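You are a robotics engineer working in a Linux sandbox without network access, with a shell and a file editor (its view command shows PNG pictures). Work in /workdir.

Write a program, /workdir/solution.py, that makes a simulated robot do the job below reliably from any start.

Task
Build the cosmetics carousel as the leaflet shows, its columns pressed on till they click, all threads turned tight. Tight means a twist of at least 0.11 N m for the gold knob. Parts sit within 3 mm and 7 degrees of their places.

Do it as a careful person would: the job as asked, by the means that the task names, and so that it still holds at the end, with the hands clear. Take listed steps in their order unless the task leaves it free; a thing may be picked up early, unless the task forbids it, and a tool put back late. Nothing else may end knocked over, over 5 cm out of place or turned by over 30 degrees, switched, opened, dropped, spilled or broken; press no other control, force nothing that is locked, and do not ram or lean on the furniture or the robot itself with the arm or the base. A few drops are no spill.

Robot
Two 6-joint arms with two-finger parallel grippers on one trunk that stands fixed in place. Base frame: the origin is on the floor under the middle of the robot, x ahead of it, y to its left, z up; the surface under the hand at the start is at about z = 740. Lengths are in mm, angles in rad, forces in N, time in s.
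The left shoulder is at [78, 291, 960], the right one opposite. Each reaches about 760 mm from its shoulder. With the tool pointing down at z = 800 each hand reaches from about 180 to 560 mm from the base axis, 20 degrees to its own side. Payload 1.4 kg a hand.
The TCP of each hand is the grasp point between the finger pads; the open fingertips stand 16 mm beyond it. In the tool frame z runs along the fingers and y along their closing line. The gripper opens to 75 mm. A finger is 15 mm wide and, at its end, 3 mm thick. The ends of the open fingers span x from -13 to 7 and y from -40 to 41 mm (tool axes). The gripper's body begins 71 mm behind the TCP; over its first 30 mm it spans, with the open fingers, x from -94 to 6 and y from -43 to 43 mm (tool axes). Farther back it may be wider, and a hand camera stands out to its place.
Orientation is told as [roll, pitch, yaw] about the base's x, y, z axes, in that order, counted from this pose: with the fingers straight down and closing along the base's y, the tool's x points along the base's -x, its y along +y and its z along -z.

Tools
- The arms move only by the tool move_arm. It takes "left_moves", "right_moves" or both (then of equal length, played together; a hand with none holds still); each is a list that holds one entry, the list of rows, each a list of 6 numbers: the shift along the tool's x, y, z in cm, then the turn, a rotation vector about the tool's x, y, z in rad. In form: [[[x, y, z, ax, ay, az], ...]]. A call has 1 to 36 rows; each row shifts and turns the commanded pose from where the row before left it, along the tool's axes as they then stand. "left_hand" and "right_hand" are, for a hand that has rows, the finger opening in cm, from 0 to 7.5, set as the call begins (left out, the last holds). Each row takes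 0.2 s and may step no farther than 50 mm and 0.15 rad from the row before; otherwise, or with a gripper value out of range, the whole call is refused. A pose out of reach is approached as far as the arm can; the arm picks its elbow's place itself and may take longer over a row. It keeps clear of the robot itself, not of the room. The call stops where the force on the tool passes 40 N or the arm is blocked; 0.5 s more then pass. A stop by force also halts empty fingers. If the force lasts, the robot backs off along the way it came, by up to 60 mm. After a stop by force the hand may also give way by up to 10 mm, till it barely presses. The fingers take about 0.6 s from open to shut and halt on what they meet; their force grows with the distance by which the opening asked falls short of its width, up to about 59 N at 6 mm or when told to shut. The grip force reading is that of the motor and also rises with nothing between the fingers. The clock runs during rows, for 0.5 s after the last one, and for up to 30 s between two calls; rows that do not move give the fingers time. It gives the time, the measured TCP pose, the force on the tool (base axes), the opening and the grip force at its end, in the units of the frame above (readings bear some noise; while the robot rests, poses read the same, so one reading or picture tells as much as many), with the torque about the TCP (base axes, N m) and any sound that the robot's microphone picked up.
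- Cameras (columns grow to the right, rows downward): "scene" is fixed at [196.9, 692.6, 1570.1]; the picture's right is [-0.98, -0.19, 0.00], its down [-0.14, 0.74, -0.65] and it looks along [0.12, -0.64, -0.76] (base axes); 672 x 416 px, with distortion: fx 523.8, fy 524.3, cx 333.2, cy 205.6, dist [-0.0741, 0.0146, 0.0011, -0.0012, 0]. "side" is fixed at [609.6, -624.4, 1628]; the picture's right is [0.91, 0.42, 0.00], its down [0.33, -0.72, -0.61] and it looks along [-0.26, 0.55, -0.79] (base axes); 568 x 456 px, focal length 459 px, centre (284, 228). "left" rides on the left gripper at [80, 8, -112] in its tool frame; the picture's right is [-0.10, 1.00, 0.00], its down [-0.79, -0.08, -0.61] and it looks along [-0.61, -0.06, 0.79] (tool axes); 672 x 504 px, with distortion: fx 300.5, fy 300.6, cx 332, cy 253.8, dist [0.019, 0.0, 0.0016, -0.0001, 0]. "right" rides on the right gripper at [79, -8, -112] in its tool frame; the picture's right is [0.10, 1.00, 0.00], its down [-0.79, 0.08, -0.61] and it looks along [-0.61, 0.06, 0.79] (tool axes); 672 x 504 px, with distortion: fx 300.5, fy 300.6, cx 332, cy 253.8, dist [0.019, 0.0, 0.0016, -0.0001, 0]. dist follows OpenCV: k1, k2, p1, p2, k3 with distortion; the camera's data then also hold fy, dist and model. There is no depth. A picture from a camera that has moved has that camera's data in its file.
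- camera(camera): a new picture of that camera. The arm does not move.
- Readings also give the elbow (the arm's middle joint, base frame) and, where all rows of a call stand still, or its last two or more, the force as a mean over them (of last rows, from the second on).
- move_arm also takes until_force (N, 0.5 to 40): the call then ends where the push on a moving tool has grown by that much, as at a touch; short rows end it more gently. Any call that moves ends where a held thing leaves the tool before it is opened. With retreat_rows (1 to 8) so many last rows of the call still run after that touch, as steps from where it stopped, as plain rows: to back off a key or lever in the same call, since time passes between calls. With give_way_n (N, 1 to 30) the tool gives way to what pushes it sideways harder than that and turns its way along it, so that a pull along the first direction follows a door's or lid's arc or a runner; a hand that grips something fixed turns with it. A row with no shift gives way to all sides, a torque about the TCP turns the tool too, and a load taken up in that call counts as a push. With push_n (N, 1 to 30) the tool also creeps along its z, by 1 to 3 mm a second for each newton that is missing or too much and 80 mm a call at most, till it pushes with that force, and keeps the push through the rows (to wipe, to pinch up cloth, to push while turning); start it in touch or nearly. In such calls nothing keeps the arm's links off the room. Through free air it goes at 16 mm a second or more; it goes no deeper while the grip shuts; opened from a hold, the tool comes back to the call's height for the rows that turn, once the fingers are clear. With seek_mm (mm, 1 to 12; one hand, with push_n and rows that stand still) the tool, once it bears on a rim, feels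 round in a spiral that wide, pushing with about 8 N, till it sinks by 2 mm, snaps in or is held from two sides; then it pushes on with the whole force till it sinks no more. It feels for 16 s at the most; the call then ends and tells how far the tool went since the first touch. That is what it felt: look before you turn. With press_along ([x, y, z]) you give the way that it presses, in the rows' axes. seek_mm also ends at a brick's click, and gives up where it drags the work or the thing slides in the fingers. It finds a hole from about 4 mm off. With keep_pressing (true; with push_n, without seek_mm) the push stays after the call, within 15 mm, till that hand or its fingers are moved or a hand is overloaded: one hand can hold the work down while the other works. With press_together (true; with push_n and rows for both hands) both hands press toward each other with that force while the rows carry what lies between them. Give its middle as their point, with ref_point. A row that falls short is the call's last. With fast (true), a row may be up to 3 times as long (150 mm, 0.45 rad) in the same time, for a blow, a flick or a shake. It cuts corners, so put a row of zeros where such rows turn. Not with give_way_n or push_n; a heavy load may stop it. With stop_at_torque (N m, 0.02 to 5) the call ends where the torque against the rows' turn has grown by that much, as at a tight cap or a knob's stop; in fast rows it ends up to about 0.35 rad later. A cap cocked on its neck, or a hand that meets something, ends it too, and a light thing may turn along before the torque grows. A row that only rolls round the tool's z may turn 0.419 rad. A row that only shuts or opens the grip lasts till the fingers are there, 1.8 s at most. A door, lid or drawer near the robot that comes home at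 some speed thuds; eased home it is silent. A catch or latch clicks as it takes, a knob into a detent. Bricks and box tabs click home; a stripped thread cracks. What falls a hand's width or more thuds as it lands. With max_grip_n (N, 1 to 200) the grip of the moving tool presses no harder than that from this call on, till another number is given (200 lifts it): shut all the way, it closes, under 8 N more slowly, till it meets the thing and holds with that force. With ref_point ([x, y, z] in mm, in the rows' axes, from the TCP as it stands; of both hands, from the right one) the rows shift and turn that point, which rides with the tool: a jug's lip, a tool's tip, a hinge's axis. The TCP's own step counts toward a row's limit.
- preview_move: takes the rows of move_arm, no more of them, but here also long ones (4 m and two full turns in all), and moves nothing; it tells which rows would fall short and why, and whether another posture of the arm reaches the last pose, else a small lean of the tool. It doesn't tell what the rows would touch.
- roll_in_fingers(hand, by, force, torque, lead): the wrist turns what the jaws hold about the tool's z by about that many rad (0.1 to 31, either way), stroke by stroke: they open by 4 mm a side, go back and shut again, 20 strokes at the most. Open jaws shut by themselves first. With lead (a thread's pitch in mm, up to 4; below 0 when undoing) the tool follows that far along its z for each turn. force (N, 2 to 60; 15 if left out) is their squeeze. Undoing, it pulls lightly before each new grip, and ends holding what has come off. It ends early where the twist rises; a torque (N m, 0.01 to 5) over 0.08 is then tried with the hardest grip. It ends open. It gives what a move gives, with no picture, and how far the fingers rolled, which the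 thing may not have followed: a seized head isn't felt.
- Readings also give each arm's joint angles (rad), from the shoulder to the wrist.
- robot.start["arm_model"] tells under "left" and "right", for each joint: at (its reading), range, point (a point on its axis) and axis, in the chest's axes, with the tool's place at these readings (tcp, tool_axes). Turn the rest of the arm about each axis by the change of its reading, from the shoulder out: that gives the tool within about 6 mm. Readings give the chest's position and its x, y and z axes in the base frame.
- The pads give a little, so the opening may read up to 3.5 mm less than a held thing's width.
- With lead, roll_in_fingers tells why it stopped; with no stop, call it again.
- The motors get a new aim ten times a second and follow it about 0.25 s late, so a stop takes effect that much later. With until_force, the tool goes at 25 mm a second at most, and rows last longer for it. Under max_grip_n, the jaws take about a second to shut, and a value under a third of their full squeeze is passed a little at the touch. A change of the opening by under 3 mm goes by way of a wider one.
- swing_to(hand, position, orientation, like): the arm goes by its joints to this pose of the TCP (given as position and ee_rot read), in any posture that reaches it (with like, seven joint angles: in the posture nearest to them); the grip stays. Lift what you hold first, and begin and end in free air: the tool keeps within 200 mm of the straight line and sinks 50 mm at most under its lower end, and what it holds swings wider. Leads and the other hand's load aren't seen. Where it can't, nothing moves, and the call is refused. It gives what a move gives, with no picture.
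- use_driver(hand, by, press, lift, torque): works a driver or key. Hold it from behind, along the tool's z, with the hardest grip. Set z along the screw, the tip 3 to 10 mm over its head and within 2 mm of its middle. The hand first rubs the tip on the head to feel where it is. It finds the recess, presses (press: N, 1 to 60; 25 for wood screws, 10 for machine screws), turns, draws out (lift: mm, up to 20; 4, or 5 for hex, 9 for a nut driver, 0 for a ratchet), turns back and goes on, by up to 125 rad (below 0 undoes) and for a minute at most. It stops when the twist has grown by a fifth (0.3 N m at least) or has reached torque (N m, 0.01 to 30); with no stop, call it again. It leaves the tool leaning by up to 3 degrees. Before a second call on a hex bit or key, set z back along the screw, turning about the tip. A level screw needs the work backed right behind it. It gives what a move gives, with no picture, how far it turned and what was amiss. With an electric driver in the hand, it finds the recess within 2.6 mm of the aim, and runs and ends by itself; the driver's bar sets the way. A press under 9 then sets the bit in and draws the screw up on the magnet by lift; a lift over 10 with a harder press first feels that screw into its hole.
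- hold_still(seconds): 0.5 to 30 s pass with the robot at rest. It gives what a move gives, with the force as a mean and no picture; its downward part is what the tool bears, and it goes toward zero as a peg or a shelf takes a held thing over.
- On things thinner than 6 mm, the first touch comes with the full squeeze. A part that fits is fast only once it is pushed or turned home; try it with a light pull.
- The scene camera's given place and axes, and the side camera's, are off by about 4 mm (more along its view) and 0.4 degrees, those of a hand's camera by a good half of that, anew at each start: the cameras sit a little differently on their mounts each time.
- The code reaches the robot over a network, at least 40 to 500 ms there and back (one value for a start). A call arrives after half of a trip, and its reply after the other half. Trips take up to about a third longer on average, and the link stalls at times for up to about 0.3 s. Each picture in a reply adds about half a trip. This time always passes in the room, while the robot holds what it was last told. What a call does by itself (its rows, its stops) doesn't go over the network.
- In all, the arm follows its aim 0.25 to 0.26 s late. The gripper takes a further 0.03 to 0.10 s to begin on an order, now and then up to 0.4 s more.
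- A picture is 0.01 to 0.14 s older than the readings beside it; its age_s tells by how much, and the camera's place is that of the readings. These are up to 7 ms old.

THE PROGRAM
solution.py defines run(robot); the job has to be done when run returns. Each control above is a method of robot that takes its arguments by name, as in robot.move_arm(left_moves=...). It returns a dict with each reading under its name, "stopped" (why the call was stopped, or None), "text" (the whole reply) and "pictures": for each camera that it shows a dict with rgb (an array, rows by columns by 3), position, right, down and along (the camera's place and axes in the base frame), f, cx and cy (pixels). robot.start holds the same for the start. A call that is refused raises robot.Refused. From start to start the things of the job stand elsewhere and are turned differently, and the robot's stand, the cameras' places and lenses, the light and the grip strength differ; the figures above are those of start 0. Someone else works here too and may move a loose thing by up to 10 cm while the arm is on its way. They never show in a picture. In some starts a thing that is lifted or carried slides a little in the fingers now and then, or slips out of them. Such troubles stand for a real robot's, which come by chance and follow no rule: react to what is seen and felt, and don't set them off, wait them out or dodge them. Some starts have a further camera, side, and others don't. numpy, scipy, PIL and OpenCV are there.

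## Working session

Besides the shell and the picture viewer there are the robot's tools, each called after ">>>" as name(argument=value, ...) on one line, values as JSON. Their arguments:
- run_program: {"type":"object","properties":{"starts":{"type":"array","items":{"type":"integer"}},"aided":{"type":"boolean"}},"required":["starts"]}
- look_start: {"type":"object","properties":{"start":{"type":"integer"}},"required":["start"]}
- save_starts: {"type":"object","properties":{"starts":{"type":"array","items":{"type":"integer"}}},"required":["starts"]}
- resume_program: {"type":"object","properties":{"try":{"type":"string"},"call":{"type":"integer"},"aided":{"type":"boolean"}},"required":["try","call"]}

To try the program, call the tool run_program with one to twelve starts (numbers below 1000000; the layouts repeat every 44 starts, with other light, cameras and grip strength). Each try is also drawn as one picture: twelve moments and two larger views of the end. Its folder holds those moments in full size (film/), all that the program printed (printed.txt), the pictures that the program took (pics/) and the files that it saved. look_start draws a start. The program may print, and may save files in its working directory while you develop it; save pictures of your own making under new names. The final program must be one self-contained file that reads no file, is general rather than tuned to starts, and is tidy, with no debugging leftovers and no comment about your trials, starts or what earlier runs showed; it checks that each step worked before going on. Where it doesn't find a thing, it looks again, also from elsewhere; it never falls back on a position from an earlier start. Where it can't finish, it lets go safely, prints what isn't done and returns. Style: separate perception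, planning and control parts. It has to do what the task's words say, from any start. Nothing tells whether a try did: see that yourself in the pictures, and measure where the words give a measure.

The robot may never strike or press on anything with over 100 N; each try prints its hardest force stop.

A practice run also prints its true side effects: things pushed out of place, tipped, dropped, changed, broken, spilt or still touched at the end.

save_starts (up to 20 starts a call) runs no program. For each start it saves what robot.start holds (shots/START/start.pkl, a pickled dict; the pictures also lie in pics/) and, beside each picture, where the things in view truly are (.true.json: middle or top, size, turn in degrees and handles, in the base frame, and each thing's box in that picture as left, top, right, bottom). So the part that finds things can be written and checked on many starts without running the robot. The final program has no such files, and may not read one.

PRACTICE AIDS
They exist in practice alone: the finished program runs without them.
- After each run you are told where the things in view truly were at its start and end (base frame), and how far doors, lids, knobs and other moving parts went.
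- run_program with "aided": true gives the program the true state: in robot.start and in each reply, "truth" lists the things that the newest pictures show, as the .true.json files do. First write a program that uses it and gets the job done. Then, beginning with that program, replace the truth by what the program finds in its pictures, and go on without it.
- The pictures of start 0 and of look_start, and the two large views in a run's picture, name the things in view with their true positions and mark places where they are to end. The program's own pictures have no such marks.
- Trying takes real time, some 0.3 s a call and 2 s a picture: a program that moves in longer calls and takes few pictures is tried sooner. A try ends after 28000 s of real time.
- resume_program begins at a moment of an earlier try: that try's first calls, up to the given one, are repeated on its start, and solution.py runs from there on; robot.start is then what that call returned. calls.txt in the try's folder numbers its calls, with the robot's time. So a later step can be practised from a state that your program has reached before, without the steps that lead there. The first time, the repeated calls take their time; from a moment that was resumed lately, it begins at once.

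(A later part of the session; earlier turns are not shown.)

```bash
cd /workdir; cat dev/src/e_planning.py
```

```text
# ======================================================================================
# Planning
# ======================================================================================

LEAFLET_GAP, LEAFLET_SLOPE, WALL_GAP = 38.0, 1.0, 170.0  # how the room closes in beyond the mat
BRUSH = 1.5  # how far a plan may take the fingertips into the mat or the table
BACK_OFF = 45.0  # how far the open hand stands back from a grip
HEEDED = 30.0  # things farther off than this are no concern
REGRIP_COST = 6.0
STROKE_STEP = 0.1


def opening(width):
    """How far the fingers open for a thing of this width."""
    return min(75.0, width + (17 if width > 10 else 13))


def symmetries(kind):
    return turn(Z, np.arange(0, 2 * np.pi - 0.01, kind.period or np.pi / 12))


def grips(kind):
    """The ways to hold a kind of part: each a width, tool poses in the part's axes, and a drawback."""
    height, width, _ = kind.hold
    all_round = pointing(0, np.radians(np.arange(-180, 180, 3.75 if kind is KNOB else 7.5))) @ shift(-PAD)
    from_above = all_round[all_round[:, 2, 2] < -0.3]
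    ways = [(width, rise(height) @ (all_round if kind in (*COLUMNS, KNOB) else from_above), 0)]
    if kind in COLUMNS:
        ways += [(width, rise(0.6 * height) @ all_round, 0.2), (width, rise(6) @ all_round, 1)]
    if kind in DIVIDERS:
        ways.append((width, shift([kind.shape.corners[:, 0].min() + 14, 0, height + 2]) @ from_above, 0.5))
    if kind is KNOB:
        ways.append((15, rise(2) @ all_round[all_round[:, 2, 2] > 0.6], 2))
    if kind is SHORT_COLUMN:
        end_to_end = shift(kind.shape.centre) @ turn(X, [[QUARTER], [-QUARTER]]) @ all_round
        ways.append((49, end_to_end.reshape(-1, 4, 4), 1))
    return ways


def behind(centres, radii, eyes, points):
    """For each eye, which of the points any of the balls hides."""
    rays, offsets = eyes[:, None] - points, centres - points[:, None]
    along = np.einsum("epi,pbi->epb", unit(rays), offsets)
    return np.any((along > 0) & (along < norm(rays)[..., None]) & (norm(offsets) ** 2 - along ** 2 < radii ** 2), axis=-1)


def shortest_way(costs, start, goal):
    """The nodes along the cheapest way through a table of costs; None if there is no way."""
    total, before = dijkstra(np.where(np.isfinite(costs), costs + 1e-6, 0), indices=start, return_predecessors=True)
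    if np.isinf(total[goal]):
        return None
    way = [goal]
    while way[0] != start:
        way.insert(0, before[way[0]])
    return way


@dataclass
class Transfer:
    """How to pick a thing up, and where to set it down for a new grip if it can't go straight home."""
    side: str
    grip: np.ndarray
    width: float
    skew: float = 0.0  # by how much the hand comes askew; the thing turns square as the fingers close
    roll: float = 0.0  # the same about the hand's own axis
    stopover: np.ndarray = None

    def tool(self, pose):
        """The tool's pose for taking the thing at this pose."""
        tool = pose @ self.grip @ turn(Z, self.roll)
        return spun(tool, placed(tool, [PAD])[..., 0, :], self.skew) if self.skew else tool

    @property
    def span(self):
        return self.width + 38 * abs(self.skew) + 5 * abs(self.roll)


class Planner:
    """Chooses grips, postures and routes. It moves nothing."""

    def __init__(self, scene):
        self.scene = scene
        self.ghosts = []
        self.shunned = {side: [] for side in SIDES}  # poses of the tool at which something went wrong

    @contextmanager
    def imagining(self, poses, ghosts=()):
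        """Lets plans be made as if things had other poses, or further bodies stood there."""
        actual = {thing: thing.pose for thing in poses}
        for thing in poses:
            thing.pose = poses[thing]
        self.ghosts = list(ghosts)
        yield
        self.ghosts = []
        for thing in poses:
            thing.pose = actual[thing]

    def azimuth(self, side, point):
        return np.arctan2(*(point - origin(self.scene.linkages[side].base))[1::-1])

    def posture(self, side, radius, inward, height, heading=0.0, tilt=0.15):
        """A posture told from the arm's own base, with angles counted toward the robot's middle."""
        linkage, sense = self.scene.arms[side].nominal, -SIDES[side]
        over_base = shift([*origin(linkage.base)[:2], height]) @ turn(Z, sense * inward)
        return linkage.solve(over_base @ shift([radius, 0, 0]) @ pointing(sense * heading, tilt))

    def parked(self, side):
        return self.posture(side, 250, -0.5, 1030)

    def overlook(self, side, spot, heading):
        """A posture well above everything from which the hand's camera has a spot of the table before it."""
        linkage = self.scene.arms[side].nominal
        for height, tilt in itertools.product((190, 270, 350), np.arange(0.1, 1.2, 0.1)):
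            turned = pointing(self.azimuth(side, spot) + heading, tilt)
            q = linkage.solve(shift(spot) @ turned @ shift([30, 0, -height / np.cos(tilt) - 30 * np.tan(tilt)]))
            if joint_room(q) > 0.1 and self.room(*robot_balls(linkage, q, 75)).min() > 20:
                return q
        return self.parked(side)

    def room(self, centres, radii, ignore=()):
        """How far each ball stays from the table, the leaflets, the wall and the things."""
        mat, mat_pose = self.scene.mat
        height = centres[..., 2] - TABLE_TOP
        short = mat.corners[:, 0].max() - (centres - origin(mat_pose)) @ mat_pose[:3, 0]
        leaflet = (short + LEAFLET_GAP) * np.sin(LEAFLET_SLOPE) + height * np.cos(LEAFLET_SLOPE)
        room = np.min([height + BRUSH, leaflet, short + WALL_GAP], axis=0)
        for shape, pose in self.scene.bodies(but=ignore) + self.ghosts + [(mat, rise(-BRUSH) @ mat_pose)]:
            corners, margin = placed(pose, shape.corners), (radii + HEEDED)[..., None]
            near = np.all((centres > corners.min(axis=0) - margin) & (centres < corners.max(axis=0) + margin), -1)
            if near.any():
                room[near] = np.minimum(room[near], shape.distance(placed(inverse(pose), centres[near])))
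        return np.minimum(room - radii, HEEDED)

    def clearance(self, side, q, gap, load=None, ignore=(), other_q=None, berth=10):
        """How far each ball of an arm stays from everything, from a berth round the other arm, and from
        where the robot would stop it as too near itself."""
        centres, radii = robot_balls(self.scene.linkages[side], q, gap, load)
        room = self.room(centres, radii, [*ignore, self.scene.held(side)])
        other = self.scene.arms[OTHER[side]]
        others, other_radii = robot_balls(other.nominal, other.q if other_q is None else other_q, other.gap)
        apart = (cdist(centres.reshape(-1, 3), others) - other_radii).min(axis=1).reshape(room.shape)
        as_read = robot_balls(self.scene.arms[side].nominal, q, gap, load)[0]
        return np.min([room, apart - radii - berth, PLATFORM.distance(as_read) - radii - 5 * (radii < 15)], axis=0)

    def strain(self, side, tools, gap, load=None, ignore=()):
        """How awkward each pose of the tool is; infinite where the arm can't take it."""
        strain = np.full(tools.shape[:-2], np.inf)
        able = tools[..., 2, 2] < -0.2
        q = self.scene.linkages[side].solve(tools[able])
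        able[able] = within = joint_room(q) > 0.04
        q = q[within]
        cost = (np.arccos(-tools[able][:, 2, 2].clip(-1, 1)) / 0.7) ** 2 + 0.15 * norm(q[:, 4:]) ** 2
        cost += np.exp(-joint_room(q) / 0.15)
        cost += (6 + 18 * q[:, 3] ** 2) * np.exp((JOINT_LOW[2] - q[:, 2]) / 0.22)  # a stretched arm shakes
        for batch in batches(len(q), 250):
            room = self.clearance(side, q[batch], gap, load, ignore, self.parked(OTHER[side]))
            cost[batch] += np.where(room.min(axis=1) > -0.5, 0.15 * np.exp(-room.clip(0) / 6).sum(axis=1), np.inf)
        strain[able] = cost
        return strain

    def handling(self, side, thing, tools, width, lift):
        """How awkward it is to take or leave the thing with each pose of the tool."""
        cost = self.strain(side, tools, opening(width), ignore=[thing])
        for station, gap in ((tools, width), (tools @ rise(-BACK_OFF), opening(width)), (rise(lift) @ tools, width)):
            able = np.isfinite(cost)
            cost[able] += 0.2 * self.strain(side, station[able], gap, ignore=[thing])
        for tool in self.shunned[side]:
            cost += 4 * np.exp(-np.sum(((tools - tool) / [0.5, 0.5, 0.5, 80]) ** 2, axis=(-2, -1)))
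        return cost

    def options(self, thing, places, lift, skew=0.0, roll=0.0, high=0.0):
        """The cost of each kind of grip at each place, and those grips as they suit the first place.
        The hand may come askew, or take hold higher up than it should."""
        costs, transfers = [], []
        turns = inverse(places[0]) @ rise(high) @ places[0] @ symmetries(thing.kind)
        for side, (width, poses, drawback) in itertools.product(SIDES, grips(thing.kind)):
            every = Transfer(side, turns @ poses[:, None], width, skew * (width < 30), roll)
            cost = np.concatenate([self.handling(side, thing, every.tool(places[batch, None, None]), every.span, lift)
                                   for batch in batches(len(places), 12)])
            costs.append(cost.min(axis=2) + drawback + 4 * abs(skew) + 40 * abs(roll) + 0.4 * high)
            transfers += [replace(every, grip=alike[best]) for alike, best in zip(every.grip, cost[0].argmin(axis=1))]
        return np.hstack(costs), transfers

    def pickings(self, thing, lift):
        """The cost of each kind of grip on the thing where it is, and those grips."""
        skews = (0, 0.35, -0.35, 0.7, -0.7, 1, -1) if thing.kind in COLUMNS else (0,)
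        rolls = (0, 0.3, -0.3, 0.6, -0.6) if thing.kind is KNOB else (0,)
        highs = (0, 3.5) if thing.kind is KNOB else (0, 5) if lean_of(thing.pose) > 0.8 else (0,)
        costs, transfers = zip(*(self.options(thing, thing.pose[None], lift, *variant)
                                 for variant in itertools.product(skews, rolls, highs)))
        costs = np.vstack(costs)
        return costs.min(axis=0), [transfers[best][i] for i, best in enumerate(costs.argmin(axis=0))]

    def stopovers(self, thing):
        """Poses in which the thing could rest on free parts of the mat."""
        mat, mat_pose = self.scene.mat
        size = thing.shape.size
        half_x, half_y = mat.corners.max(axis=0)[:2] - 0.5 * size - 15
        spots = placed(mat_pose, np.transpose(grid(np.linspace(-half_x, half_x, 21),
                                                   np.linspace(-half_y, half_y, 45), [MAT_TOP + 3])))
        free = np.min([shape.distance(placed(inverse(pose) @ rise([0, 25]), spots))
                       for shape, pose in self.scene.bodies(but=[thing]) + self.ghosts], axis=(0, 1)) - size
        chosen = []
        while len(chosen) < 8 and free.max() > 4:
            chosen.append(spots[free.argmax()] - 3 * UP)
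            free[norm(spots - chosen[-1]) < 90] = 0
        tips = (0, 90, 180) if thing.kind in (*COLUMNS, KNOB) else (0,)
        rests = np.concatenate([resting(range(0, 360 if tip == 90 or thing.kind in DIVIDERS else 90, 30), [tip]) for tip in tips])
        return (shift(np.reshape(chosen, (-1, 1, 3))) @ grounded(thing.shape, rests)).reshape(-1, 4, 4)

    def transfer(self, thing, goals, lift):
        """The first step of the best way to bring the thing to one of the goals; None if there is none."""
        costs, transfers = self.pickings(thing, lift)
        places, costs = [thing.pose, goals[0]], np.array([costs, self.options(thing, goals, lift)[0].min(axis=0)])
        if costs.sum(axis=0).min() > (8 if thing.kind in DIVIDERS else 2) * REGRIP_COST:
            places = np.r_[places, self.stopovers(thing)]
            costs = np.r_[costs, self.options(thing, places, 25)[0][2:]]
        hops = np.array([(cost + costs).min(axis=1) for cost in costs]) + REGRIP_COST
        way = shortest_way(hops, 0, 1)
        if way is None:
            return None
        best = transfers[np.argmin(costs[0] + costs[way[1]])]
        return replace(best, stopover=places[way[1]] if len(way) > 2 else None)

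    def in_the_way(self, thing, tower):
        """Whether a tower that is yet to be built would cover the thing, or make it hard to take."""
        apart = norm(placed(inverse(tower[1]) @ thing.pose, thing.shape.corners)[:, :2]).min()
        with self.imagining({}, [tower]):
            later = self.pickings(thing, 25)[0].min()
        return apart < tower[0].corners[:, 0].max() + 7 or later > self.pickings(thing, 25)[0].min() + REGRIP_COST

    def feasible(self, thing, goals, lift, poses):
        """Whether a thing could be taken where it is and left at a goal, if others had these poses."""
        with self.imagining(poses):
            return np.isfinite(self.pickings(thing, lift)[0].min() + self.options(thing, goals, lift)[0].min())

    def asides(self, thing, tower):
        """Transfers to where the thing is out of the tower's way, those first that leave it handiest."""
        now, transfers = self.pickings(thing, 25)
        with self.imagining({}, [tower]):
            places = np.r_[[thing.pose], self.stopovers(thing)]
            there = self.options(thing, places, 25)[0]
        costs = (now + there).min(axis=1) + there.min(axis=1) + REGRIP_COST * lean_of(places)
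        return [replace(transfers[np.argmin(now + there[i])], stopover=places[i])
                for i in np.argsort(costs) if i and np.isfinite(costs[i])]

    def turning(self, thing, goals, lift, carousel):
        """The first part of a turn of the carousel that makes the thing's goals on it much easier to
        reach, and a grip on the carousel's top part to do that with; None if there is none."""
        top, centre = carousel[0], origin(carousel[0].pose)
        width, holds, _ = grips(top.kind)[0]
        holds = np.concatenate(symmetries(top.kind)[:, None] @ holds)
        sides = [side for side in SIDES if side != thing.holder]
        taking = None if thing.holder else self.pickings(thing, lift)[0]

        def turned(angle):
            return self.imagining({part: spun(part.pose, centre, angle) for part in carousel})

        def reaching(angle):
            with turned(angle):
                if thing.holder:
                    return self.leavings(thing, spun(goals, centre, angle), lift)[0].min()
                leaving = self.options(thing, spun(goals, centre, angle), lift)[0]
                return min((taking + leaving).min(), 3 * (leaving.min() + REGRIP_COST))

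        def holding(angle):
            with turned(angle):
                return np.array([self.handling(side, top, top.pose @ holds, width, 0) for side in sides])

        if reaching(0) < 1.3 * REGRIP_COST:
            return None
        whole = min(np.arange(-7, 8) * 0.42, key=lambda angle: reaching(angle) + abs(angle) + 2 * bool(angle))
        for angle in whole / np.arange(1, 5) if whole and np.isfinite(reaching(whole)) else ():
            costs = holding(0) + holding(angle / 2) + holding(angle)
            if costs.min() < 8 * REGRIP_COST:
                side, hold = np.unravel_index(costs.argmin(), costs.shape)
                return angle, Transfer(sides[side], holds[hold], width)
        return None

    def screwing(self, knob, dividers):
        """How one hand holds the carousel by a divider while the other strokes the knob round as far as
        it can: that divider, the hold on it, and the stroke as the tool's poses about the knob's head.
        None if there is no way."""
        head, best, best_score = placed(knob.pose, [KNOB.hold[0] * UP])[0], None, -np.inf
        outer_corner = shift(TALL_DIVIDER.shape.corners.max(axis=0) * [1, 0, 1] - [9, 0, 18])
        pinches = outer_corner @ pointing(np.pi, np.radians(np.arange(35, 70, 4))) @ shift(-PAD)
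        pinches = np.concatenate(symmetries(TALL_DIVIDER)[:, None] @ pinches)
        for side, other in OTHER.items():
            headings = self.azimuth(side, head) + STROKE_STEP * np.arange(16, -17, -1)
            tilts = np.radians(np.arange(0, 76, 7.5))
            turns = pointing(headings, tilts[:, None]) @ shift(-MID_PAD)
            q = self.scene.linkages[side].solve(shift(head) @ turns)
            able = (joint_room(q) > 0.15) & (q[..., 2] > 0.7)
            for divider in dividers:
                costs = self.handling(other, divider, divider.pose @ pinches, TALL_DIVIDER.hold[1], 0)
                for pinch, cost in zip(pinches[np.isfinite(costs)], costs[np.isfinite(costs)]):
                    free, holding = able.copy(), self.scene.linkages[other].solve(divider.pose @ pinch)
                    free[able] = self.clearance(side, q[able], opening(KNOB.hold[1]), None, [knob], holding).min(1) > 3
                    for tilt, row, free_row in zip(tilts, turns, free):
                        stretches = np.cumsum(~free_row)
                        stroke = row[free_row & (stretches == np.bincount(stretches, free_row).argmax())]
                        score = np.log(len(stroke) + 1) - 0.5 * tilt ** 2 - 0.02 * cost
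                        if len(stroke) > 6 and score > best_score:
                            best, best_score = (divider, Transfer(other, pinch, TALL_DIVIDER.hold[1]), stroke), score
        return best

    def leavings(self, thing, goals, lift):
        """The cost of leaving a held thing, as it sits in the fingers, in each way at each goal; and those poses."""
        poses = np.array(goals)[:, None] @ symmetries(thing.kind)
        width = self.scene.arms[thing.holder].gap + 2
        tools = poses @ inverse(thing.pose)
        return np.minimum(self.handling(thing.holder, thing, rise(3) @ tools, width, lift - 3),
                          self.strain(thing.holder, rise(lift) @ tools, width) + 30), poses

    def placing(self, thing, goals, lift):
        """The best of the goals for a held thing, and its index."""
        cost, poses = self.leavings(thing, goals, lift)
        best = np.unravel_index(cost.argmin(), cost.shape)
        return (poses[best], best[0]) if np.isfinite(cost[best]) else (None, None)

    def straight(self, side, q, by):
        """Postures that shift the tool along a straight line, as far as it reaches."""
        linkage = self.scene.linkages[side]
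        line = linkage.solve(shift(np.linspace(0, 1, 7)[:, None] * by) @ linkage.tool(q))
        return np.r_[[q], line[1:][np.cumprod(joint_room(line[1:]) > 0.02) > 0]]

    def route(self, side, goal, gap, sidesteps=(0,)):
        """Postures that lead the arm and what it holds to the goal, clear of everything; or None."""
        linkage, start = self.scene.linkages[side], self.scene.arms[side].q
        load = self.scene.held(side)
        nodes = [start, goal, self.parked(side)]
        detours = np.transpose(grid([0, -60, -150], sidesteps, [0, 35, 80, 150, 240]))[1:]
        for tool in linkage.tool(np.array([start, goal])):
            nodes.extend(linkage.solve(shift(placed(turn(Z, self.azimuth(side, origin(tool))), detours)) @ tool))
        nodes = np.array(nodes[:2] + [q for q in nodes[2:] if joint_room(q) > 0.04])
        tightest = min(0.0, self.clearance(side, nodes[:2], gap, load).min() - 1)
        lengths = cdist(*[nodes * [500, 500, 450, 250, 180, 100]] * 2)
        costs, checked = lengths + 60, set()
        while way := shortest_way(costs, 0, 1):
            unchecked = set(itertools.pairwise(way)) - checked
            if not unchecked:
                return nodes[way[1:]]
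            for a, b in unchecked:
                postures = np.linspace(nodes[a], nodes[b], int(lengths[a, b] / 15) + 3)
                room = self.clearance(side, postures, gap, load).min(axis=1)
                crowding = 25 * lengths[a, b] * np.mean((1 - room / HEEDED) ** 3)
                costs[a, b] += crowding if room.min() > tightest else np.inf
            checked |= unchecked
        return self.route(side, goal, gap, (0, -110, 110)) if len(sidesteps) == 1 else None

    def viewpoint(self, view, points, turns, near, used=(), along=np.zeros(3)):
        """A posture from which the hand that took this view would see the points well: with one of the
        tool's turns, not far from the posture near, away from eyes already used, and looking along a
        given line if it can. None if none does."""
        side, arm, linkage = view.side, self.scene.arms[view.side], self.scene.linkages[view.side]
        load, middle = self.scene.held(side), points.mean(axis=0)
        mask = view.beside_fingers.copy()
        if load:
            view.cover(mask, placed(linkage.tool(view.q) @ load.pose, load.shape.corners))
        mask = cv2.blur(mask, (41, 41), borderType=cv2.BORDER_CONSTANT)
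        across, down, distance = grid([-0.75, -0.4, 0, 0.4, 0.75], [-0.55, -0.3, 0], [170, 220, 280, 360, 460])
        sights = unit(np.c_[across, down, np.ones(len(down))]) * distance[:, None]
        tools = (shift(middle) @ turns[:, None] @ shift(-placed(linkage.mount, sights))).reshape(-1, 4, 4)
        q = linkage.solve(tools)
        q = q[joint_room(q) > 0.06]
        q = q[self.clearance(side, q, arm.gap, load, berth=45).min(axis=1, initial=HEEDED) > 18]
        if not len(q):
            return None
        cameras, other = linkage.camera(q), self.scene.arms[OTHER[side]]
        eyes = origin(cameras)
        shown = sample(mask, view.project(placed(view.pose @ inverse(cameras), points)))
        shown *= ~behind(*robot_balls(self.scene.linkages[other.side], other.q, other.gap), eyes, points)
        cost = norm(eyes - middle) / 300 + 0.35 * norm(q - near) - 1.5 * np.abs(unit(eyes - middle) @ along)
        for eye in used:
            cost += 1.5 * np.exp(-(norm(unit(eyes - middle) - unit(eye - middle)) / 0.3) ** 2)
        best = np.argsort(cost - 3 * shown.mean(axis=1))[:60]
        for i, (shape, pose) in itertools.product(best, self.scene.bodies(but=[load])):
            if shape.distance(placed(inverse(pose), [middle]))[0] > 5:
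                local = placed(inverse(pose), np.r_[[eyes[i]], points])
                shown[i] *= ~shape.hides(local[0], local[1:])
        if not load:
            cost[best] += 2 * (self.clearance(side, np.linspace(arm.q, q[best], 8)[2:], arm.gap).min(axis=(0, 2)) < 5)
        return q[min(best, key=lambda i: cost[i] - 3 * shown[i].mean())]

    def last_turns(self, side, carried, goal, girth):
        """How the shoulder's lift and the wrist alone must turn to bring a pose that the tool carries
        to the goal. girth tells how much its turn about the upright counts."""
        arm, linkage = self.scene.arms[side], self.scene.linkages[side]
        joints, weight = [1, 3, 4, 5], np.array([1, 1, 1, 10, 10, girth])
        change = np.zeros(6)
        for _ in range(3):
            pose = linkage.tool(arm.q + change, arm.slack) @ carried
            rows = linkage.jacobian(arm.q + change, origin(pose))[:, joints] * weight[:, None]
            miss = twist_between(pose, goal) * weight
            change[joints] += np.linalg.solve(rows.T @ rows + 25 * np.eye(4), rows.T @ miss - 25 * change[joints])
        return change
```

```bash
cd /workdir; sed -n 1,330p dev/src/f_control.py
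```

```text
# ======================================================================================
# Control
# ======================================================================================

ROW_SHIFT, ROW_TURN, CALL_ROWS = 48.0, 0.145, 36
FRICTION = np.array([9.7, 5.9, 8.0, 15, 16.5, 17.5]) / 1e3  # how far a moving joint trails its aim
LOAD_FRICTION = np.array([0, 1.63, 1.8, 4, 4, 0]) / 1e3  # and how much more for each N m that it bears
PULSE_GAIN = np.array([0.8, 0.8, 0.8, 1.25, 1.25, 1.25])
GRIP_TOLERANCE = np.array([1, 0.004, 1, 0.005, 0.005, 0.012])
HOVER, ENTERED = 6.0, 4.0  # how far a part is above its entry before it goes in, and below it once it is caught
EMPTY_GAP = 1.5
LIGHT_FORCE, CLICK_FORCES = 4.0, (8, 13, 18, 24)
KNOB_SEAT = 19.85  # its height on the brush plate
THREAD_LENGTH, THREAD_TURN = 7.5, 38.0  # how far it sinks on its stud, and in how many rad
LAST_TURN = 2.5  # this much of that is done in short steps, feeling for the seat
SCREWING_GRIP, TIGHTENING_GRIP = 14, 26  # these slip before the thread can strip
TIGHT = 0.16  # N m
SEARCH_PATTERN = [(0, 0), (0, 0), (0, 1), (0, -1), (1, 0), (-1, 0)]


class Trouble(Exception):
    """A step did not work."""


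def turn_left(knob):
    """How far the knob has yet to turn, going by its height."""
    return (knob.seat[2, 3] - KNOB_SEAT) / THREAD_LENGTH * THREAD_TURN


class Arm:
    """Drives one arm by its joints, making up for their friction."""

    def __init__(self, robot, side, sounds):
        self.robot, self.side, self.sounds = robot, side, sounds
        self.nominal = Linkage(side)
        self.friction_trim = np.zeros((2, 6))  # for turning up and down
        self.pulse_trim = np.zeros((2, 6))
        self.load = 0.0
        self.slack = np.zeros(6)
        self.q = None
        self.read(robot.start)
        self.aim = self.q.copy()

    def read(self, reply):
        """Takes the readings from a reply. The pose tells the joints more finely than they do."""
        self.sounds.append(str(reply.get("heard")))
        pose = shift(reply[f"{self.side}_position"])
        pose[:3, :3] = Rotation.from_euler("xyz", reply[f"{self.side}_ee_rot"]).as_matrix()
        pose = pose @ pointing(0, 0)
        j, s = reply[f"{self.side}_joint angles"], -SIDES[self.side]
        q = np.array([s * j[0], j[1], j[3], j[4], s * (j[5] - QUARTER), s * j[6]])
        weight = np.repeat([0.02, 2.5], 3)
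        rows = self.nominal.jacobian(q, origin(pose)) * weight[:, None]
        miss = twist_between(self.nominal.tool(q), pose) * weight
        q = q + np.linalg.solve(rows.T @ rows + np.eye(6), rows.T @ miss)
        if self.q is not None:
            self.slack = np.clip(self.slack + (q - self.q) / 0.003, -1, 1)
        self.q = q
        self.gap, self.torque = reply[f"{self.side}_finger_gap"], reply[f"{self.side}_wrist_torque"]

    def resync(self):
        """Makes the commanded pose known again. Rows are steps, so their small errors add up."""
        q = self.q
        pose = self.nominal.tool(q) @ inverse(pointing(0, 0))
        angles = Rotation.from_matrix(pose[:3, :3]).as_euler("xyz")
        with suppress(self.robot.Refused):
            self.read(self.robot.swing_to(hand=self.side, position=origin(pose).tolist(), orientation=angles.tolist()))
            self.aim = q

    def steps(self, aims):
        """The tool's step from each aim to the next, in its own axes, and each one's size in rows."""
        poses = self.nominal.tool(np.array(aims))
        steps = twist_between(np.eye(4), inverse(poses[:-1]) @ poses[1:])
        return steps, np.maximum(norm(steps[:, :3]) / ROW_SHIFT, norm(steps[:, 3:]) / ROW_TURN)

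    def bearing(self, q, force):
        """How far the aim must lead each joint for the fingertips to push with this force."""
        pad = placed(self.nominal.tool(q), [PAD])[0]
        return force @ self.nominal.jacobian(q, pad)[:3] / 1e3 / STIFFNESS

    def play(self, aims, gap=None, **options):
        """Commands one set of joint angles a row."""
        aims = [q + self.bearing(q, self.load * UP) for q in aims]
        rows = [self.aim]
        for aim, size in zip(aims, self.steps([self.aim, *aims])[1]):
            rows.extend(np.linspace(rows[-1], aim, int(1.2 * size if size > 1 else 0) + 2)[1:])
        steps = self.steps(rows)[0] * np.repeat([0.1, 1], 3)
        if gap is not None:
            options[f"{self.side}_hand"] = float(np.clip(gap, 0, 75)) / 10
        for batch in batches(len(steps), CALL_ROWS):
            options[f"{self.side}_moves"] = [steps[batch].tolist()]
            reply = self.robot.move_arm(**options)
            self.read(reply)
            if reply["stopped"] or any("out of reach" in key for key in reply):
                self.aim = self.q
                self.resync()
                raise Trouble(f"the {self.side} arm stopped: {reply['stopped'] or 'out of reach'}")
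        self.aim = rows[-1]

    def friction(self, q, way):
        """How far the aim must lead each joint to keep it going this way."""
        lead = FRICTION + LOAD_FRICTION * np.abs(gravity_load(q))
        return way * (lead + np.where(way > 0, *self.friction_trim))

    def follow(self, legs, gap=None):
        """Runs along legs, each a list of postures and a pace, and comes to rest unstrained."""
        path = [self.q]
        for postures, pace in legs:
            postures = np.array([path[-1], *postures])
            sizes = np.maximum(self.steps(postures)[1],
                               np.abs(np.diff(postures, axis=0)).max(axis=1) / 0.16)
            along = np.r_[0, np.cumsum(sizes + 1e-6)]
            count = int(1.5 * along[-1] / pace) + 2
            eased = along[-1] * (1 - np.cos(np.linspace(0, np.pi, count + 1)[1:])) / 2
            path.extend(np.transpose([np.interp(eased, along, joint) for joint in postures.T]))
        path = np.array(path)
        way, ways, ahead = np.zeros(6), [], path[-1]
        for q in path[-2::-1]:
            way = np.where(np.abs(ahead - q) > 0.003, np.sign(ahead - q), way)
            ahead = np.clip(ahead, q - 0.003, q + 0.003)
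            ways.insert(0, way)
        for i in range(1, len(ways)):
            ways[i] = np.where(ways[i] == 0, ways[i - 1], ways[i])
        aims = path[1:] + self.friction(path[1:], np.array(ways))
        self.play([self.q + 0.9 * self.friction(self.q, ways[0]), *aims, aims[-1], path[-1]], gap)
        way = ways[-1]
        far = np.max((path[-1] - path[-12:]) * way, axis=0) > 0.02
        self.slack = np.where(far, way, self.slack)
        lag = np.clip((path[-1] - self.q) * way, -0.006, 0.006) * far
        self.friction_trim += 0.25 * lag * np.array([way > 0, way < 0])
        self.friction_trim = np.clip(self.friction_trim, -0.008, 0.008)

    def lower(self, angle, tolerance):
        """Turns the shoulder alone down by an angle, aiming farther if it falls short."""
        goal = self.q[1] + angle
        for aim in (goal, goal + 2 * tolerance):
            if self.q[1] < goal - tolerance:
                self.follow([([np.r_[self.q[0], aim, self.q[2:]]], 0.06)])

    def nudge(self, change, tolerance):
        """Turns joints by a few mrad with short pulses. Friction holds the others where they are."""
        goal, wanted = self.q + change, change != 0
        self.pulse_trim *= 0.8
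        for _ in range(5):
            before, left = self.q, (goal - self.q) * wanted
            way = np.sign(left) * (np.abs(left) > tolerance)
            if not way.any() or np.abs(goal - self.q)[~wanted].max() > 0.008:
                return
            lead = 0.8 * self.friction(before, way) + way * np.where(way > 0, *self.pulse_trim)
            pulse = before + lead + PULSE_GAIN * left * np.abs(way)
            self.play([pulse, pulse, before + left * np.abs(way)])
            short = np.clip((goal - self.q) * way, -0.004, 0.004) + 0.002 * ((self.q - before) * way < 0.0005)
            self.pulse_trim = np.clip(self.pulse_trim + 0.6 * short * [way > 0, way < 0], -0.01, 0.012)

    def press(self, q, force):
        """Builds up a force from the posture q and keeps it on."""
        aim = q + self.bearing(q, force)
        self.play([*np.linspace(self.aim, aim, 5)[1:], aim])

    def relax(self):
        self.play(np.linspace(self.aim, self.q, 4)[1:])

    def stroke(self, postures, push, pace):
        """Turns what the fingers hold while pushing it down; gives the twist that resists at the end."""
        self.load = -push
        self.follow([(postures, pace)])
        self.load = 0.0
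        return self.torque[2]

    def grip(self, gap, force=200):
        """Opens or shuts the fingers with the arm at rest."""
        self.read(self.robot.move_arm(**{f"{self.side}_moves": [[[0] * 6]], f"{self.side}_hand": gap / 10},
                                      max_grip_n=force))

    def picture(self):
        reply = self.robot.camera(camera=self.side)
        self.sounds.append(str(reply.get("heard")))
        return reply["pictures"][self.side]


class Hands:
    """The things that the two hands can do: go, look, take, set down, fit."""

    def __init__(self, robot):
        self.sounds = []
        self.arms = {side: Arm(robot, side, self.sounds) for side in SIDES}
        self.scene = Scene(self.arms, robot.start["pictures"])
        self.planner = Planner(self.scene)
        self.views = {}
        self.watcher = None  # the hand that stands watching the other one at work
        self.screwed = 0.0  # how far the knob has been turned
        for side in SIDES:
            self.scene.find_fingers(side, robot.start["pictures"][side])

    def go(self, side, q, gap=None, then=()):
        """Takes an arm to a posture by a free route, and on along further legs."""
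        arm = self.arms[side]
        if q is None or joint_room(q) < 0.02:
            raise Trouble(f"the {side} arm does not reach that far")
        route = self.planner.route(side, q, max(arm.gap, gap or 0))
        if route is None or self.planner.clearance(side, q, arm.gap if gap is None else gap, berth=0).min() < -5:
            self.planner.shunned[side].append(self.scene.linkages[side].tool(q))
            raise Trouble(f"the {side} arm finds no free way")
        pace = 0.65 if self.scene.held(side) else 0.9
        self.watcher = None if self.watcher == side else self.watcher
        arm.resync()
        arm.follow([([stop], pace) for stop in route] + list(then), gap)

    def park(self, side):
        q, self.watcher = self.planner.parked(side), None
        if np.abs(q - self.arms[side].q).max() > 0.1:
            self.go(side, q)

    def free_side(self, point):
        """The empty hand that is nearer to a point."""
        return min(SIDES, key=lambda side: bool(self.scene.held(side)) - SIDES[side] * point[1] / 1e4)

    def slide(self, side, by, pace=0.3):
        arm = self.arms[side]
        arm.follow([(self.planner.straight(side, arm.q, by), pace)])

    def look(self, side):
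        """Takes a picture and learns from it, after one from the other hand if that is watching."""
        if self.watcher == OTHER[side]:
            self.look(self.watcher)
        self.views[side] = view = self.scene.view(side, self.arms[side].picture())
        self.scene.observe(view)
        return view

    def survey(self):
        """Looks over the table with both hands; learns the arms' errors and where everything is."""
        scene, planner, views = self.scene, self.planner, []

        def picture_from(side, q, gap):
            self.arms[side].follow([([q], 0.8)], gap)
            picture = self.arms[side].picture()
            scene.find_fingers(side, picture)
            self.views[side] = scene.view(side, picture)
            views.append(self.views[side])

        for side in SIDES:
            picture_from(side, planner.posture(side, 280, -0.25, 1000, 0, -0.08), 75)
        for side in SIDES:
            picture_from(side, planner.posture(side, 330, 0.85, 990, -0.5, 0), 75)
            picture_from(side, planner.posture(side, 250, 0.5, 980, 0.3, -0.2), 0)
            picture_from(side, planner.posture(side, 300, 0.0, 990, -0.3, 0.1), 0)
        scene.mat = find_mat(views)
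        if scene.mat is None:
            raise Trouble("the mat with the parts is not in sight")
        for side, sense in SIDES.items():
            for x, y, heading in ((70, 250, -0.3), (90, 40, -0.4), (-50, 120, 0.5)):
                spot = placed(scene.mat[1], [[x, sense * y, MAT_TOP]])[0]
                picture_from(side, planner.overlook(side, spot, -sense * heading), 0)
            self.arms[side].follow([([planner.parked(side)], 0.8)])
        views.sort(key=lambda view: view.side)
        scene.calibrate(views)
        loose = [thing for thing in scene.things if not thing.base]
        scene.search([thing for thing in loose if thing.shape.size > 50], views)
        scene.mat = find_mat(views)
        scene.search([thing for thing in loose if thing.lost], views)

    def find(self, thing):
        """Looks for a lost thing: round where it was last seen, then all over the table."""
        scene, views, sightings = self.scene, [], 0
        spots = [] if thing.pose is None else [origin(thing.pose) * [1, 1, 0] + MAT_TOP * UP] * 3
        table = placed(scene.mat[1], np.transpose(grid([-100, 110], [-390, -130, 130, 390], [MAT_TOP])))
        spots += sorted(table, key=lambda spot: norm(spot - spots[0]) if spots else spot[1])
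        for spot, heading in zip(spots, itertools.cycle([0.7, -0.7, 0])):
            side = self.free_side(spot)
            with suppress(Trouble):
                self.park(OTHER[side])
                self.go(side, self.planner.overlook(side, spot, heading), 0)
                views.append(self.look(side))
                sightings = sightings + 1 if thing.seen else 0
                if sightings == 2 or len(views) > 1 and scene.search([thing], views[-5:]):
                    return
        for lost in scene.stack(thing):
            lost.pose, lost.seen = None, False
        raise Trouble(f"the {thing.kind.name} is nowhere to be seen")

    def look_closer(self, side, thing, used, along=np.zeros(3)):
        """Looks at a thing from another place than the eyes already used, if the hand can get to one."""
        pose, view = self.scene.pose(thing), self.views[side]
        turns = pointing(*grid(self.planner.azimuth(side, origin(pose)) + np.array([-0.7, 0, 0.7]), [0.1, 0.6, 1.1]))
        with suppress(Trouble):
            self.go(side, self.planner.viewpoint(view, placed(pose, thing.shape.corners), turns,
                                                 self.arms[side].q, used, along))
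            self.look(side)

    def watch(self, thing):
        """Has the free hand watch a held thing from the side, which shows best how it sits in the fingers."""
        side = thing.holder
        self.scene.loosen([thing], 0.35 * SLIDE)
        self.look_closer(OTHER[side], thing, [self.views[side].eye], self.scene.tool(side)[:3, 1])
        self.watcher = OTHER[side] if thing.seen else None

    def clasp(self, thing, transfer, force=200):
        """Closes a hand's fingers on a thing where it is."""
        side, scene = transfer.side, self.scene
        arm = self.arms[side]
        for _ in range(2):
            ready = transfer.tool(thing.pose) @ rise(-BACK_OFF)
            self.go(side, scene.linkages[side].solve(ready), opening(transfer.span))
            if not thing.base:
                scene.loosen([thing], [1, 1, 0.1, 0.002, 0.002, 1 / thing.shape.size])
            self.look(side)
            if not (thing.seen or thing.base and thing.base.seen and not thing.lost):
                thing.misses += 2
                raise Trouble(f"the {thing.kind.name} is not where it was")
            goal = transfer.tool(thing.pose)
            if norm(origin(goal @ rise(-BACK_OFF)) - origin(ready)) < 8:
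                break
        q = scene.linkages[side].solve(goal)
        if joint_room(q) < 0.02:
            raise Trouble(f"the {thing.kind.name} is out of reach")
        arm.follow([(self.planner.straight(side, q, -0.7 * BACK_OFF * goal[:3, 2])[::-1], 0.22)])
        arrived = norm(origin(scene.tool(side) - goal)) < 10
        if arrived:
            arm.nudge(self.planner.last_turns(side, shift(PAD), goal @ shift(PAD), 30), GRIP_TOLERANCE)
        lying = inverse(scene.tool(side)) @ goal @ inverse(transfer.grip)
        if arrived:
            arm.grip(0, force)
        self.touched(thing)
        if not max(EMPTY_GAP, transfer.width - 4.5) < arm.gap < transfer.width + 2:
            scene.loosen([thing], np.repeat([2, 2 / thing.shape.size], 3))
            self.let_go(side, transfer.span)
            raise Trouble(f"the fingers did not close on the {thing.kind.name}")
        return lying

    def take(self, thing, transfer):
```

```bash
cd /workdir; sed -n 331,700p dev/src/f_control.py
```

```text
        """Picks a thing up and measures how it sits in the fingers."""
        side, pinched = transfer.side, inverse(transfer.grip)
        self.park(OTHER[side])
        lying = self.clasp(thing, transfer)
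        slip = lever(origin(pinched), PAD) @ twist_between(pinched, lying) * [1, 0, 1, 0, 1, 0]
        thing.holder, thing.base, self.arms[side].load = side, None, thing.kind.hold[2]
        self.scene.put(thing, twisted(pinched, lever(PAD, origin(pinched)) @ slip), [0.8, 0.5, 0.7, 0.012, 0.03, 0.012])
        self.slide(side, 35 * UP, 0.25)
        self.look(side)
        self.check_held(thing)

    def check_held(self, thing):
        """Raises Trouble if the readings or the pictures say that the thing has left its place in the fingers."""
        if thing.lost and self.arms[thing.holder].gap > EMPTY_GAP:
            self.watch(thing)
            self.park(OTHER[thing.holder])
        if thing.lost or self.arms[thing.holder].gap < EMPTY_GAP:
            raise Trouble(f"the {thing.kind.name} has slipped")

    def unhand(self, thing):
        """Takes in that a thing is no longer held."""
        pose = thing.base.pose @ thing.seat if thing.base else self.scene.pose(thing)
        self.arms[thing.holder].load, thing.holder = 0.0, None
        self.scene.put(thing, pose, [1, 1, 1.5, 0.03, 0.03, 0.04])

    def let_go(self, side, width=0):
        """Opens the fingers, backs away and looks at what was left."""
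        arm, thing, tool = self.arms[side], self.scene.held(side), self.scene.tool(side)
        if thing:
            self.unhand(thing)
        arm.grip(opening(max(arm.gap + 1, width)))
        self.slide(side, -BACK_OFF * tool[:3, 2])
        self.look(side)

    def recover(self):
        """After a step went wrong: takes in what has fallen, and draws the hands clear."""
        for side, arm in self.arms.items():
            self.planner.shunned[side].append(self.scene.tool(side))
            thing = self.scene.held(side)
            if thing and arm.gap < EMPTY_GAP:
                self.unhand(thing)
                thing.pose = rise(MAT_TOP - lowest(thing.shape, thing.pose)) @ thing.pose
                thing.misses, thing = 2, None
            arm.load = thing.kind.hold[2] if thing else 0.0
            if self.planner.clearance(side, arm.q, arm.gap, thing).min() < 5:
                with suppress(Trouble):
                    arm.relax()
                    self.slide(side, 30 * UP, 0.2) if thing else self.let_go(side)

    def set_down(self, thing, places):
        """Sets a held thing down on the mat, at the handiest of the places."""
        side = thing.holder
        self.park(OTHER[side])
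        pose = self.planner.placing(thing, places, 20)[0]
        if pose is None:
            raise Trouble(f"the {thing.kind.name} can't be set down there")
        q = self.scene.linkages[side].solve(rise(-1) @ pose @ inverse(thing.pose))
        line = self.planner.straight(side, q, 25 * UP)[::-1]
        self.go(side, line[0], then=[(line, 0.15)])
        self.arms[side].press(q, -2.5 * UP)
        self.arms[side].relax()
        self.let_go(side)
        self.scene.level(thing)

    def home(self, thing, base, seat):
        """Where a held thing belongs, turned as it is held as far as its symmetry allows."""
        period = thing.kind.period if base.kind.period else 0
        return turned_like(base.pose @ seat, self.scene.pose(thing), period)

    def entry(self, side, joint, seat):
        """How a part stands on its base as it begins to go in. The shoulder lowers it on a slant, so a
        divider on the near side has its inner end raised, to pass the hub."""
        place = joint.base.pose @ seat
        near = place[:3, 0] @ unit(origin(self.scene.linkages[side].base - place)) > 0.2
        return seat @ rise(joint.depth) @ (rise(1.5) @ turn(Y, 0.05) if near and joint.kind in DIVIDERS else np.eye(4))

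    def hover(self, thing, entry, height=HOVER):
        """Brings a held thing to just over its entry, so that lowering the shoulder alone takes it there."""
        side = thing.holder
        linkage = self.scene.linkages[side]
        q = linkage.solve(entry @ inverse(thing.pose))
        if joint_room(q) < 0:
            raise Trouble(f"the place of the {thing.kind.name} is out of reach")
        q[1] += height / linkage.jacobian(q, origin(entry))[2, 1]
        line = self.planner.straight(side, q, 22 * UP)[::-1]
        self.go(side, line[0], then=[(line, 0.15)])

    def line_up(self, thing, joint, seat, offset):
        """Looks and corrects till the hovering thing is in line with its seat; gives the shoulder's
        turn that then brings it to the entry."""
        side = thing.holder
        arm, tolerance = self.arms[side], joint.play / np.array([1, 1, 1, 500, 600, 200])
        for attempt in range(8):
            self.look(side)
            self.check_held(thing)
            if joint.base.lost:
                raise Trouble(f"the {joint.base.kind.name} is not where it was")
            entry = self.home(thing, joint.base, self.entry(side, joint, seat @ shift([*offset, 0])))
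            change = self.planner.last_turns(side, thing.pose, entry, joint.girth)
            if np.abs(change[3:]).max() > 0.035 or change[1] < 0.003 or attempt == 4:
                self.slide(side, 12 * UP)
                self.hover(thing, entry, HOVER + 1.5 + attempt)
            elif not thing.misses:
                arm.nudge(change * [0, 0, 0, 1, 1, 1], tolerance)
                left = self.planner.last_turns(side, thing.pose, entry, joint.girth)
                if np.all(np.abs(left) + 0.15 * np.abs(change) < (1.5 + 0.3 * attempt) * tolerance):
                    return left[1]
        raise Trouble(f"the {thing.kind.name} can't be lined up")

    def short_of(self, thing, joint, seat):
        """How far a held thing is above its seat; for a divider, its higher end."""
        pose = inverse(joint.base.pose @ seat) @ self.scene.pose(thing)
        return pose[2, 3] + abs(pose[2, 0]) * joint.girth * (thing.kind in DIVIDERS)

    def insert(self, thing, joint, seat, offset):
        """Lowers a hovering thing into its seat; tells whether it went in."""
        side = thing.holder
        lower = self.line_up(thing, joint, seat, offset)
        arm, linkage = self.arms[side], self.scene.linkages[side]
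        sink = -linkage.jacobian(arm.q, origin(self.scene.pose(thing)))[2, 1]
        arm.lower(lower + ENTERED / sink, 1.2 / sink)
        home, pose = self.home(thing, joint.base, seat @ rise(-1)), self.scene.pose(thing)
        if thing.kind in DIVIDERS:
            home = shift(origin(home - pose)) @ pose
        seated = linkage.solve(home @ inverse(thing.pose))
        if joint_room(seated) < 0:
            raise Trouble(f"the place of the {thing.kind.name} is out of reach")
        arm.follow([([seated], 0.08)])
        self.scene.loosen([thing], [0.3, 0.1, 0.3, 0.003, 0.02, 0.003])
        self.touched(joint.base)
        if thing.kind is KNOB:
            arm.press(seated, -LIGHT_FORCE * UP)
            arm.relax()
        if thing.kind is KNOB or self.watcher:
            self.look(side)
        return self.short_of(thing, joint, seat) < max(2, joint.depth - 4.5)

    def fit(self, thing, joint):
        """Puts a held thing into one of the joint's seats and keeps hold of it; gives that seat."""
        side, scene = thing.holder, self.scene
        self.park(OTHER[side])
        pose, index = self.planner.placing(thing, joint.base.pose @ joint.seats, joint.depth + HOVER)
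        if pose is None:
            raise Trouble(f"the {thing.kind.name} can't be put in with this grip")
        seat = joint.seats[index]
        if thing.shape.size > 50:
            tool = pose @ rise(joint.depth + 30) @ inverse(thing.pose)
            below = joint.base if joint.base.shape.size > 50 else joint.base.base
            q = self.planner.viewpoint(self.views[side], placed(below.pose, below.shape.corners),
                                       shift(-origin(tool))[None] @ tool,
                                       scene.linkages[side].solve(pose @ rise(joint.depth) @ inverse(thing.pose)))
            if q is not None:
                self.go(side, q)
                self.look(side)
                self.check_held(thing)
        period = thing.kind.period if joint.base.kind.period else 0
        self.hover(thing, turned_like(joint.base.pose @ self.entry(side, joint, seat), pose, period))
        if thing.kind in DIVIDERS:
            self.watch(thing)
        for offset in joint.play * np.array(SEARCH_PATTERN):
            if self.insert(thing, joint, seat, offset):
                return inverse(joint.base.pose) @ self.home(thing, joint.base, seat)
            self.slide(side, (joint.depth + 18 - self.short_of(thing, joint, seat)) * UP, 0.15)
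            self.watch(thing)
            self.hover(thing, self.home(thing, joint.base, self.entry(side, joint, seat)))
            self.look(OTHER[side])
        raise Trouble(f"the {thing.kind.name} does not go in")

    def touched(self, thing):
        """Allows that a thing, and each one that it sits on, gave way a little."""
        while thing:
            spin = 0.05 if thing.kind is LARGE_TRAY else 0.005
            self.scene.loosen(self.scene.stack(thing), [0.4, 0.4, 0.1, 0.002, 0.002, spin])
            thing = thing.base

    def all_clicked(self):
        """Whether each built-in column was heard to click, and again after it was heard to come loose."""
        heard = " ".join(self.sounds)
        built = [thing for thing in self.scene.things if thing.kind in COLUMNS and thing.base]
        return heard.count("snap") - heard.count("pop") >= len(built)

    def press_till_clicked(self, side, q):
        """Presses down the middle of the carousel, ever harder, till all its columns have clicked."""
        for force in CLICK_FORCES:
            self.arms[side].press(q, -force * UP)
            if self.all_clicked():
                break
        self.arms[side].relax()

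    def push_home(self, thing, joint, seat):
        """Presses an inserted thing down, lets go of it and checks that it sits."""
        side = thing.holder
        arm = self.arms[side]
        q = self.planner.straight(side, arm.q, -np.clip(self.short_of(thing, joint, seat), 0, 5) * UP)[-1]
        thing.base, thing.seat = joint.base, seat
        with suppress(Trouble):
            if thing.kind in (*ASIDE, KNOB):
                arm.press(q, -LIGHT_FORCE * UP)
                arm.relax()
            else:
                self.press_till_clicked(side, q)
        self.let_go(side)
        self.check_seat(side, thing)
        if thing.kind in COLUMNS and not self.all_clicked():
            thing.base = None
            raise Trouble(f"the {thing.kind.name} did not click")

    def check_seat(self, side, thing):
        """Raises Trouble unless the newest picture, or one from elsewhere, shows the thing in its seat."""
        eyes = []
        while not (thing.seen and thing.seated):
            if len(eyes) == 2:
                thing.base, thing.misses = None, 0 if thing.seen else 2
                raise Trouble(f"the {thing.kind.name} does not sit in its place")
            eyes.append(self.views[side].eye)
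            self.look_closer(side, thing, eyes)

    def turn_carousel(self, carousel, angle, transfer):
        """Turns the built parts on their foot by the topmost one, which comes first."""
        side, scene = transfer.side, self.scene
        self.park(OTHER[side])
        self.clasp(carousel[0], transfer)
        centre = origin(carousel[0].pose)
        arc = scene.linkages[side].solve(spun(scene.tool(side), centre, np.linspace(0, angle, 9)))
        arc = arc[np.cumprod(joint_room(arc) > 0) > 0]
        self.arms[side].follow([(arc, 0.4)])
        scene.spin(carousel, angle * (len(arc) - 1) / 8)
        self.let_go(side)

    def stroking(self, side, knob, turns):
        """The postures in which a hand holds the knob with each of the tool's turns."""
        head = placed(knob.base.pose @ knob.seat, [KNOB.hold[0] * UP])[0]
        postures = self.scene.linkages[side].solve(shift(head) @ turns)
        if np.sum(joint_room(postures) > 0.03) < 2:
            raise Trouble("the gold knob is out of reach")
        return postures[joint_room(postures) > 0.03]

    def turn_knob(self, side, knob, turns):
        """Takes the open hand back round the knob, grips it and makes one stroke: a brisk one while the
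        knob is far from its seat, else in short steps. Tells whether the knob has got tight."""
        arm, postures = self.arms[side], self.stroking(side, knob, turns)
        to_go = np.clip(THREAD_TURN - self.screwed, turn_left(knob) - 4, turn_left(knob) + LAST_TURN)
        free_steps = min(int((to_go - LAST_TURN) / STROKE_STEP), len(postures) - 1)
        arm.resync()
        arm.follow([(postures[norm(postures - arm.q).argmin()::-1], 0.95)])
        arm.grip(0, SCREWING_GRIP if free_steps > 4 else TIGHTENING_GRIP)
        if arm.gap < KNOB.hold[1] - 4.5:
            raise Trouble("the fingers did not close on the gold knob")
        steps = resisted = 0
        if free_steps > 4:
            steps = free_steps
            arm.stroke(postures[:steps + 1], 3, 0.85)
        while free_steps <= 4 and steps < len(postures) - 2 and resisted < 2:
            steps += 2 - resisted
            resisted = resisted + 1 if arm.stroke(postures[steps - 1:steps + 1], 1.5, 0.6) > TIGHT else 0
        self.screwed += steps * STROKE_STEP
        arm.relax()
        arm.grip(opening(KNOB.hold[1]))
        self.touched(knob)
        self.scene.loosen([knob], [0.3, 0.3, 1, 0.005, 0.005, 0])
        self.look(side)
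        knob.seat = rise(np.clip((inverse(knob.base.pose) @ knob.pose)[2, 3], KNOB_SEAT, KNOB_SEAT + THREAD_LENGTH))
        if knob.lost:
            raise Trouble("the gold knob is not on its stud")
        return resisted == 2

    def screw_on(self, knob, divider, hold, turns):
        """Holds the carousel by a divider, screws the knob down with the other hand and turns it tight."""
        side = OTHER[hold.side]
        arm, open_gap = self.arms[side], opening(KNOB.hold[1])
        self.park(side)
        self.clasp(divider, hold)
        self.scene.put(knob, knob.base.pose @ knob.seat, [0.7, 0.7, 1, 0.01, 0.01, 0])
        grip = inverse(knob.pose) @ shift(placed(knob.pose, [KNOB.hold[0] * UP])[0]) @ turns[len(turns) // 2]
        self.clasp(knob, Transfer(side, grip, KNOB.hold[1]), SCREWING_GRIP)
        arm.grip(open_gap)
        limit = self.screwed + 1.2 * turn_left(knob) + 3 * LAST_TURN
        while not self.turn_knob(side, knob, turns):
            if self.screwed > limit:
                raise Trouble("the gold knob does not get tight")
        for _ in range(3):
            if not self.all_clicked():
                arm.grip(0)
                self.press_till_clicked(side, arm.q)
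                arm.grip(open_gap)
        self.let_go(side)
        self.let_go(hold.side)
        self.check_seat(hold.side, divider)
```

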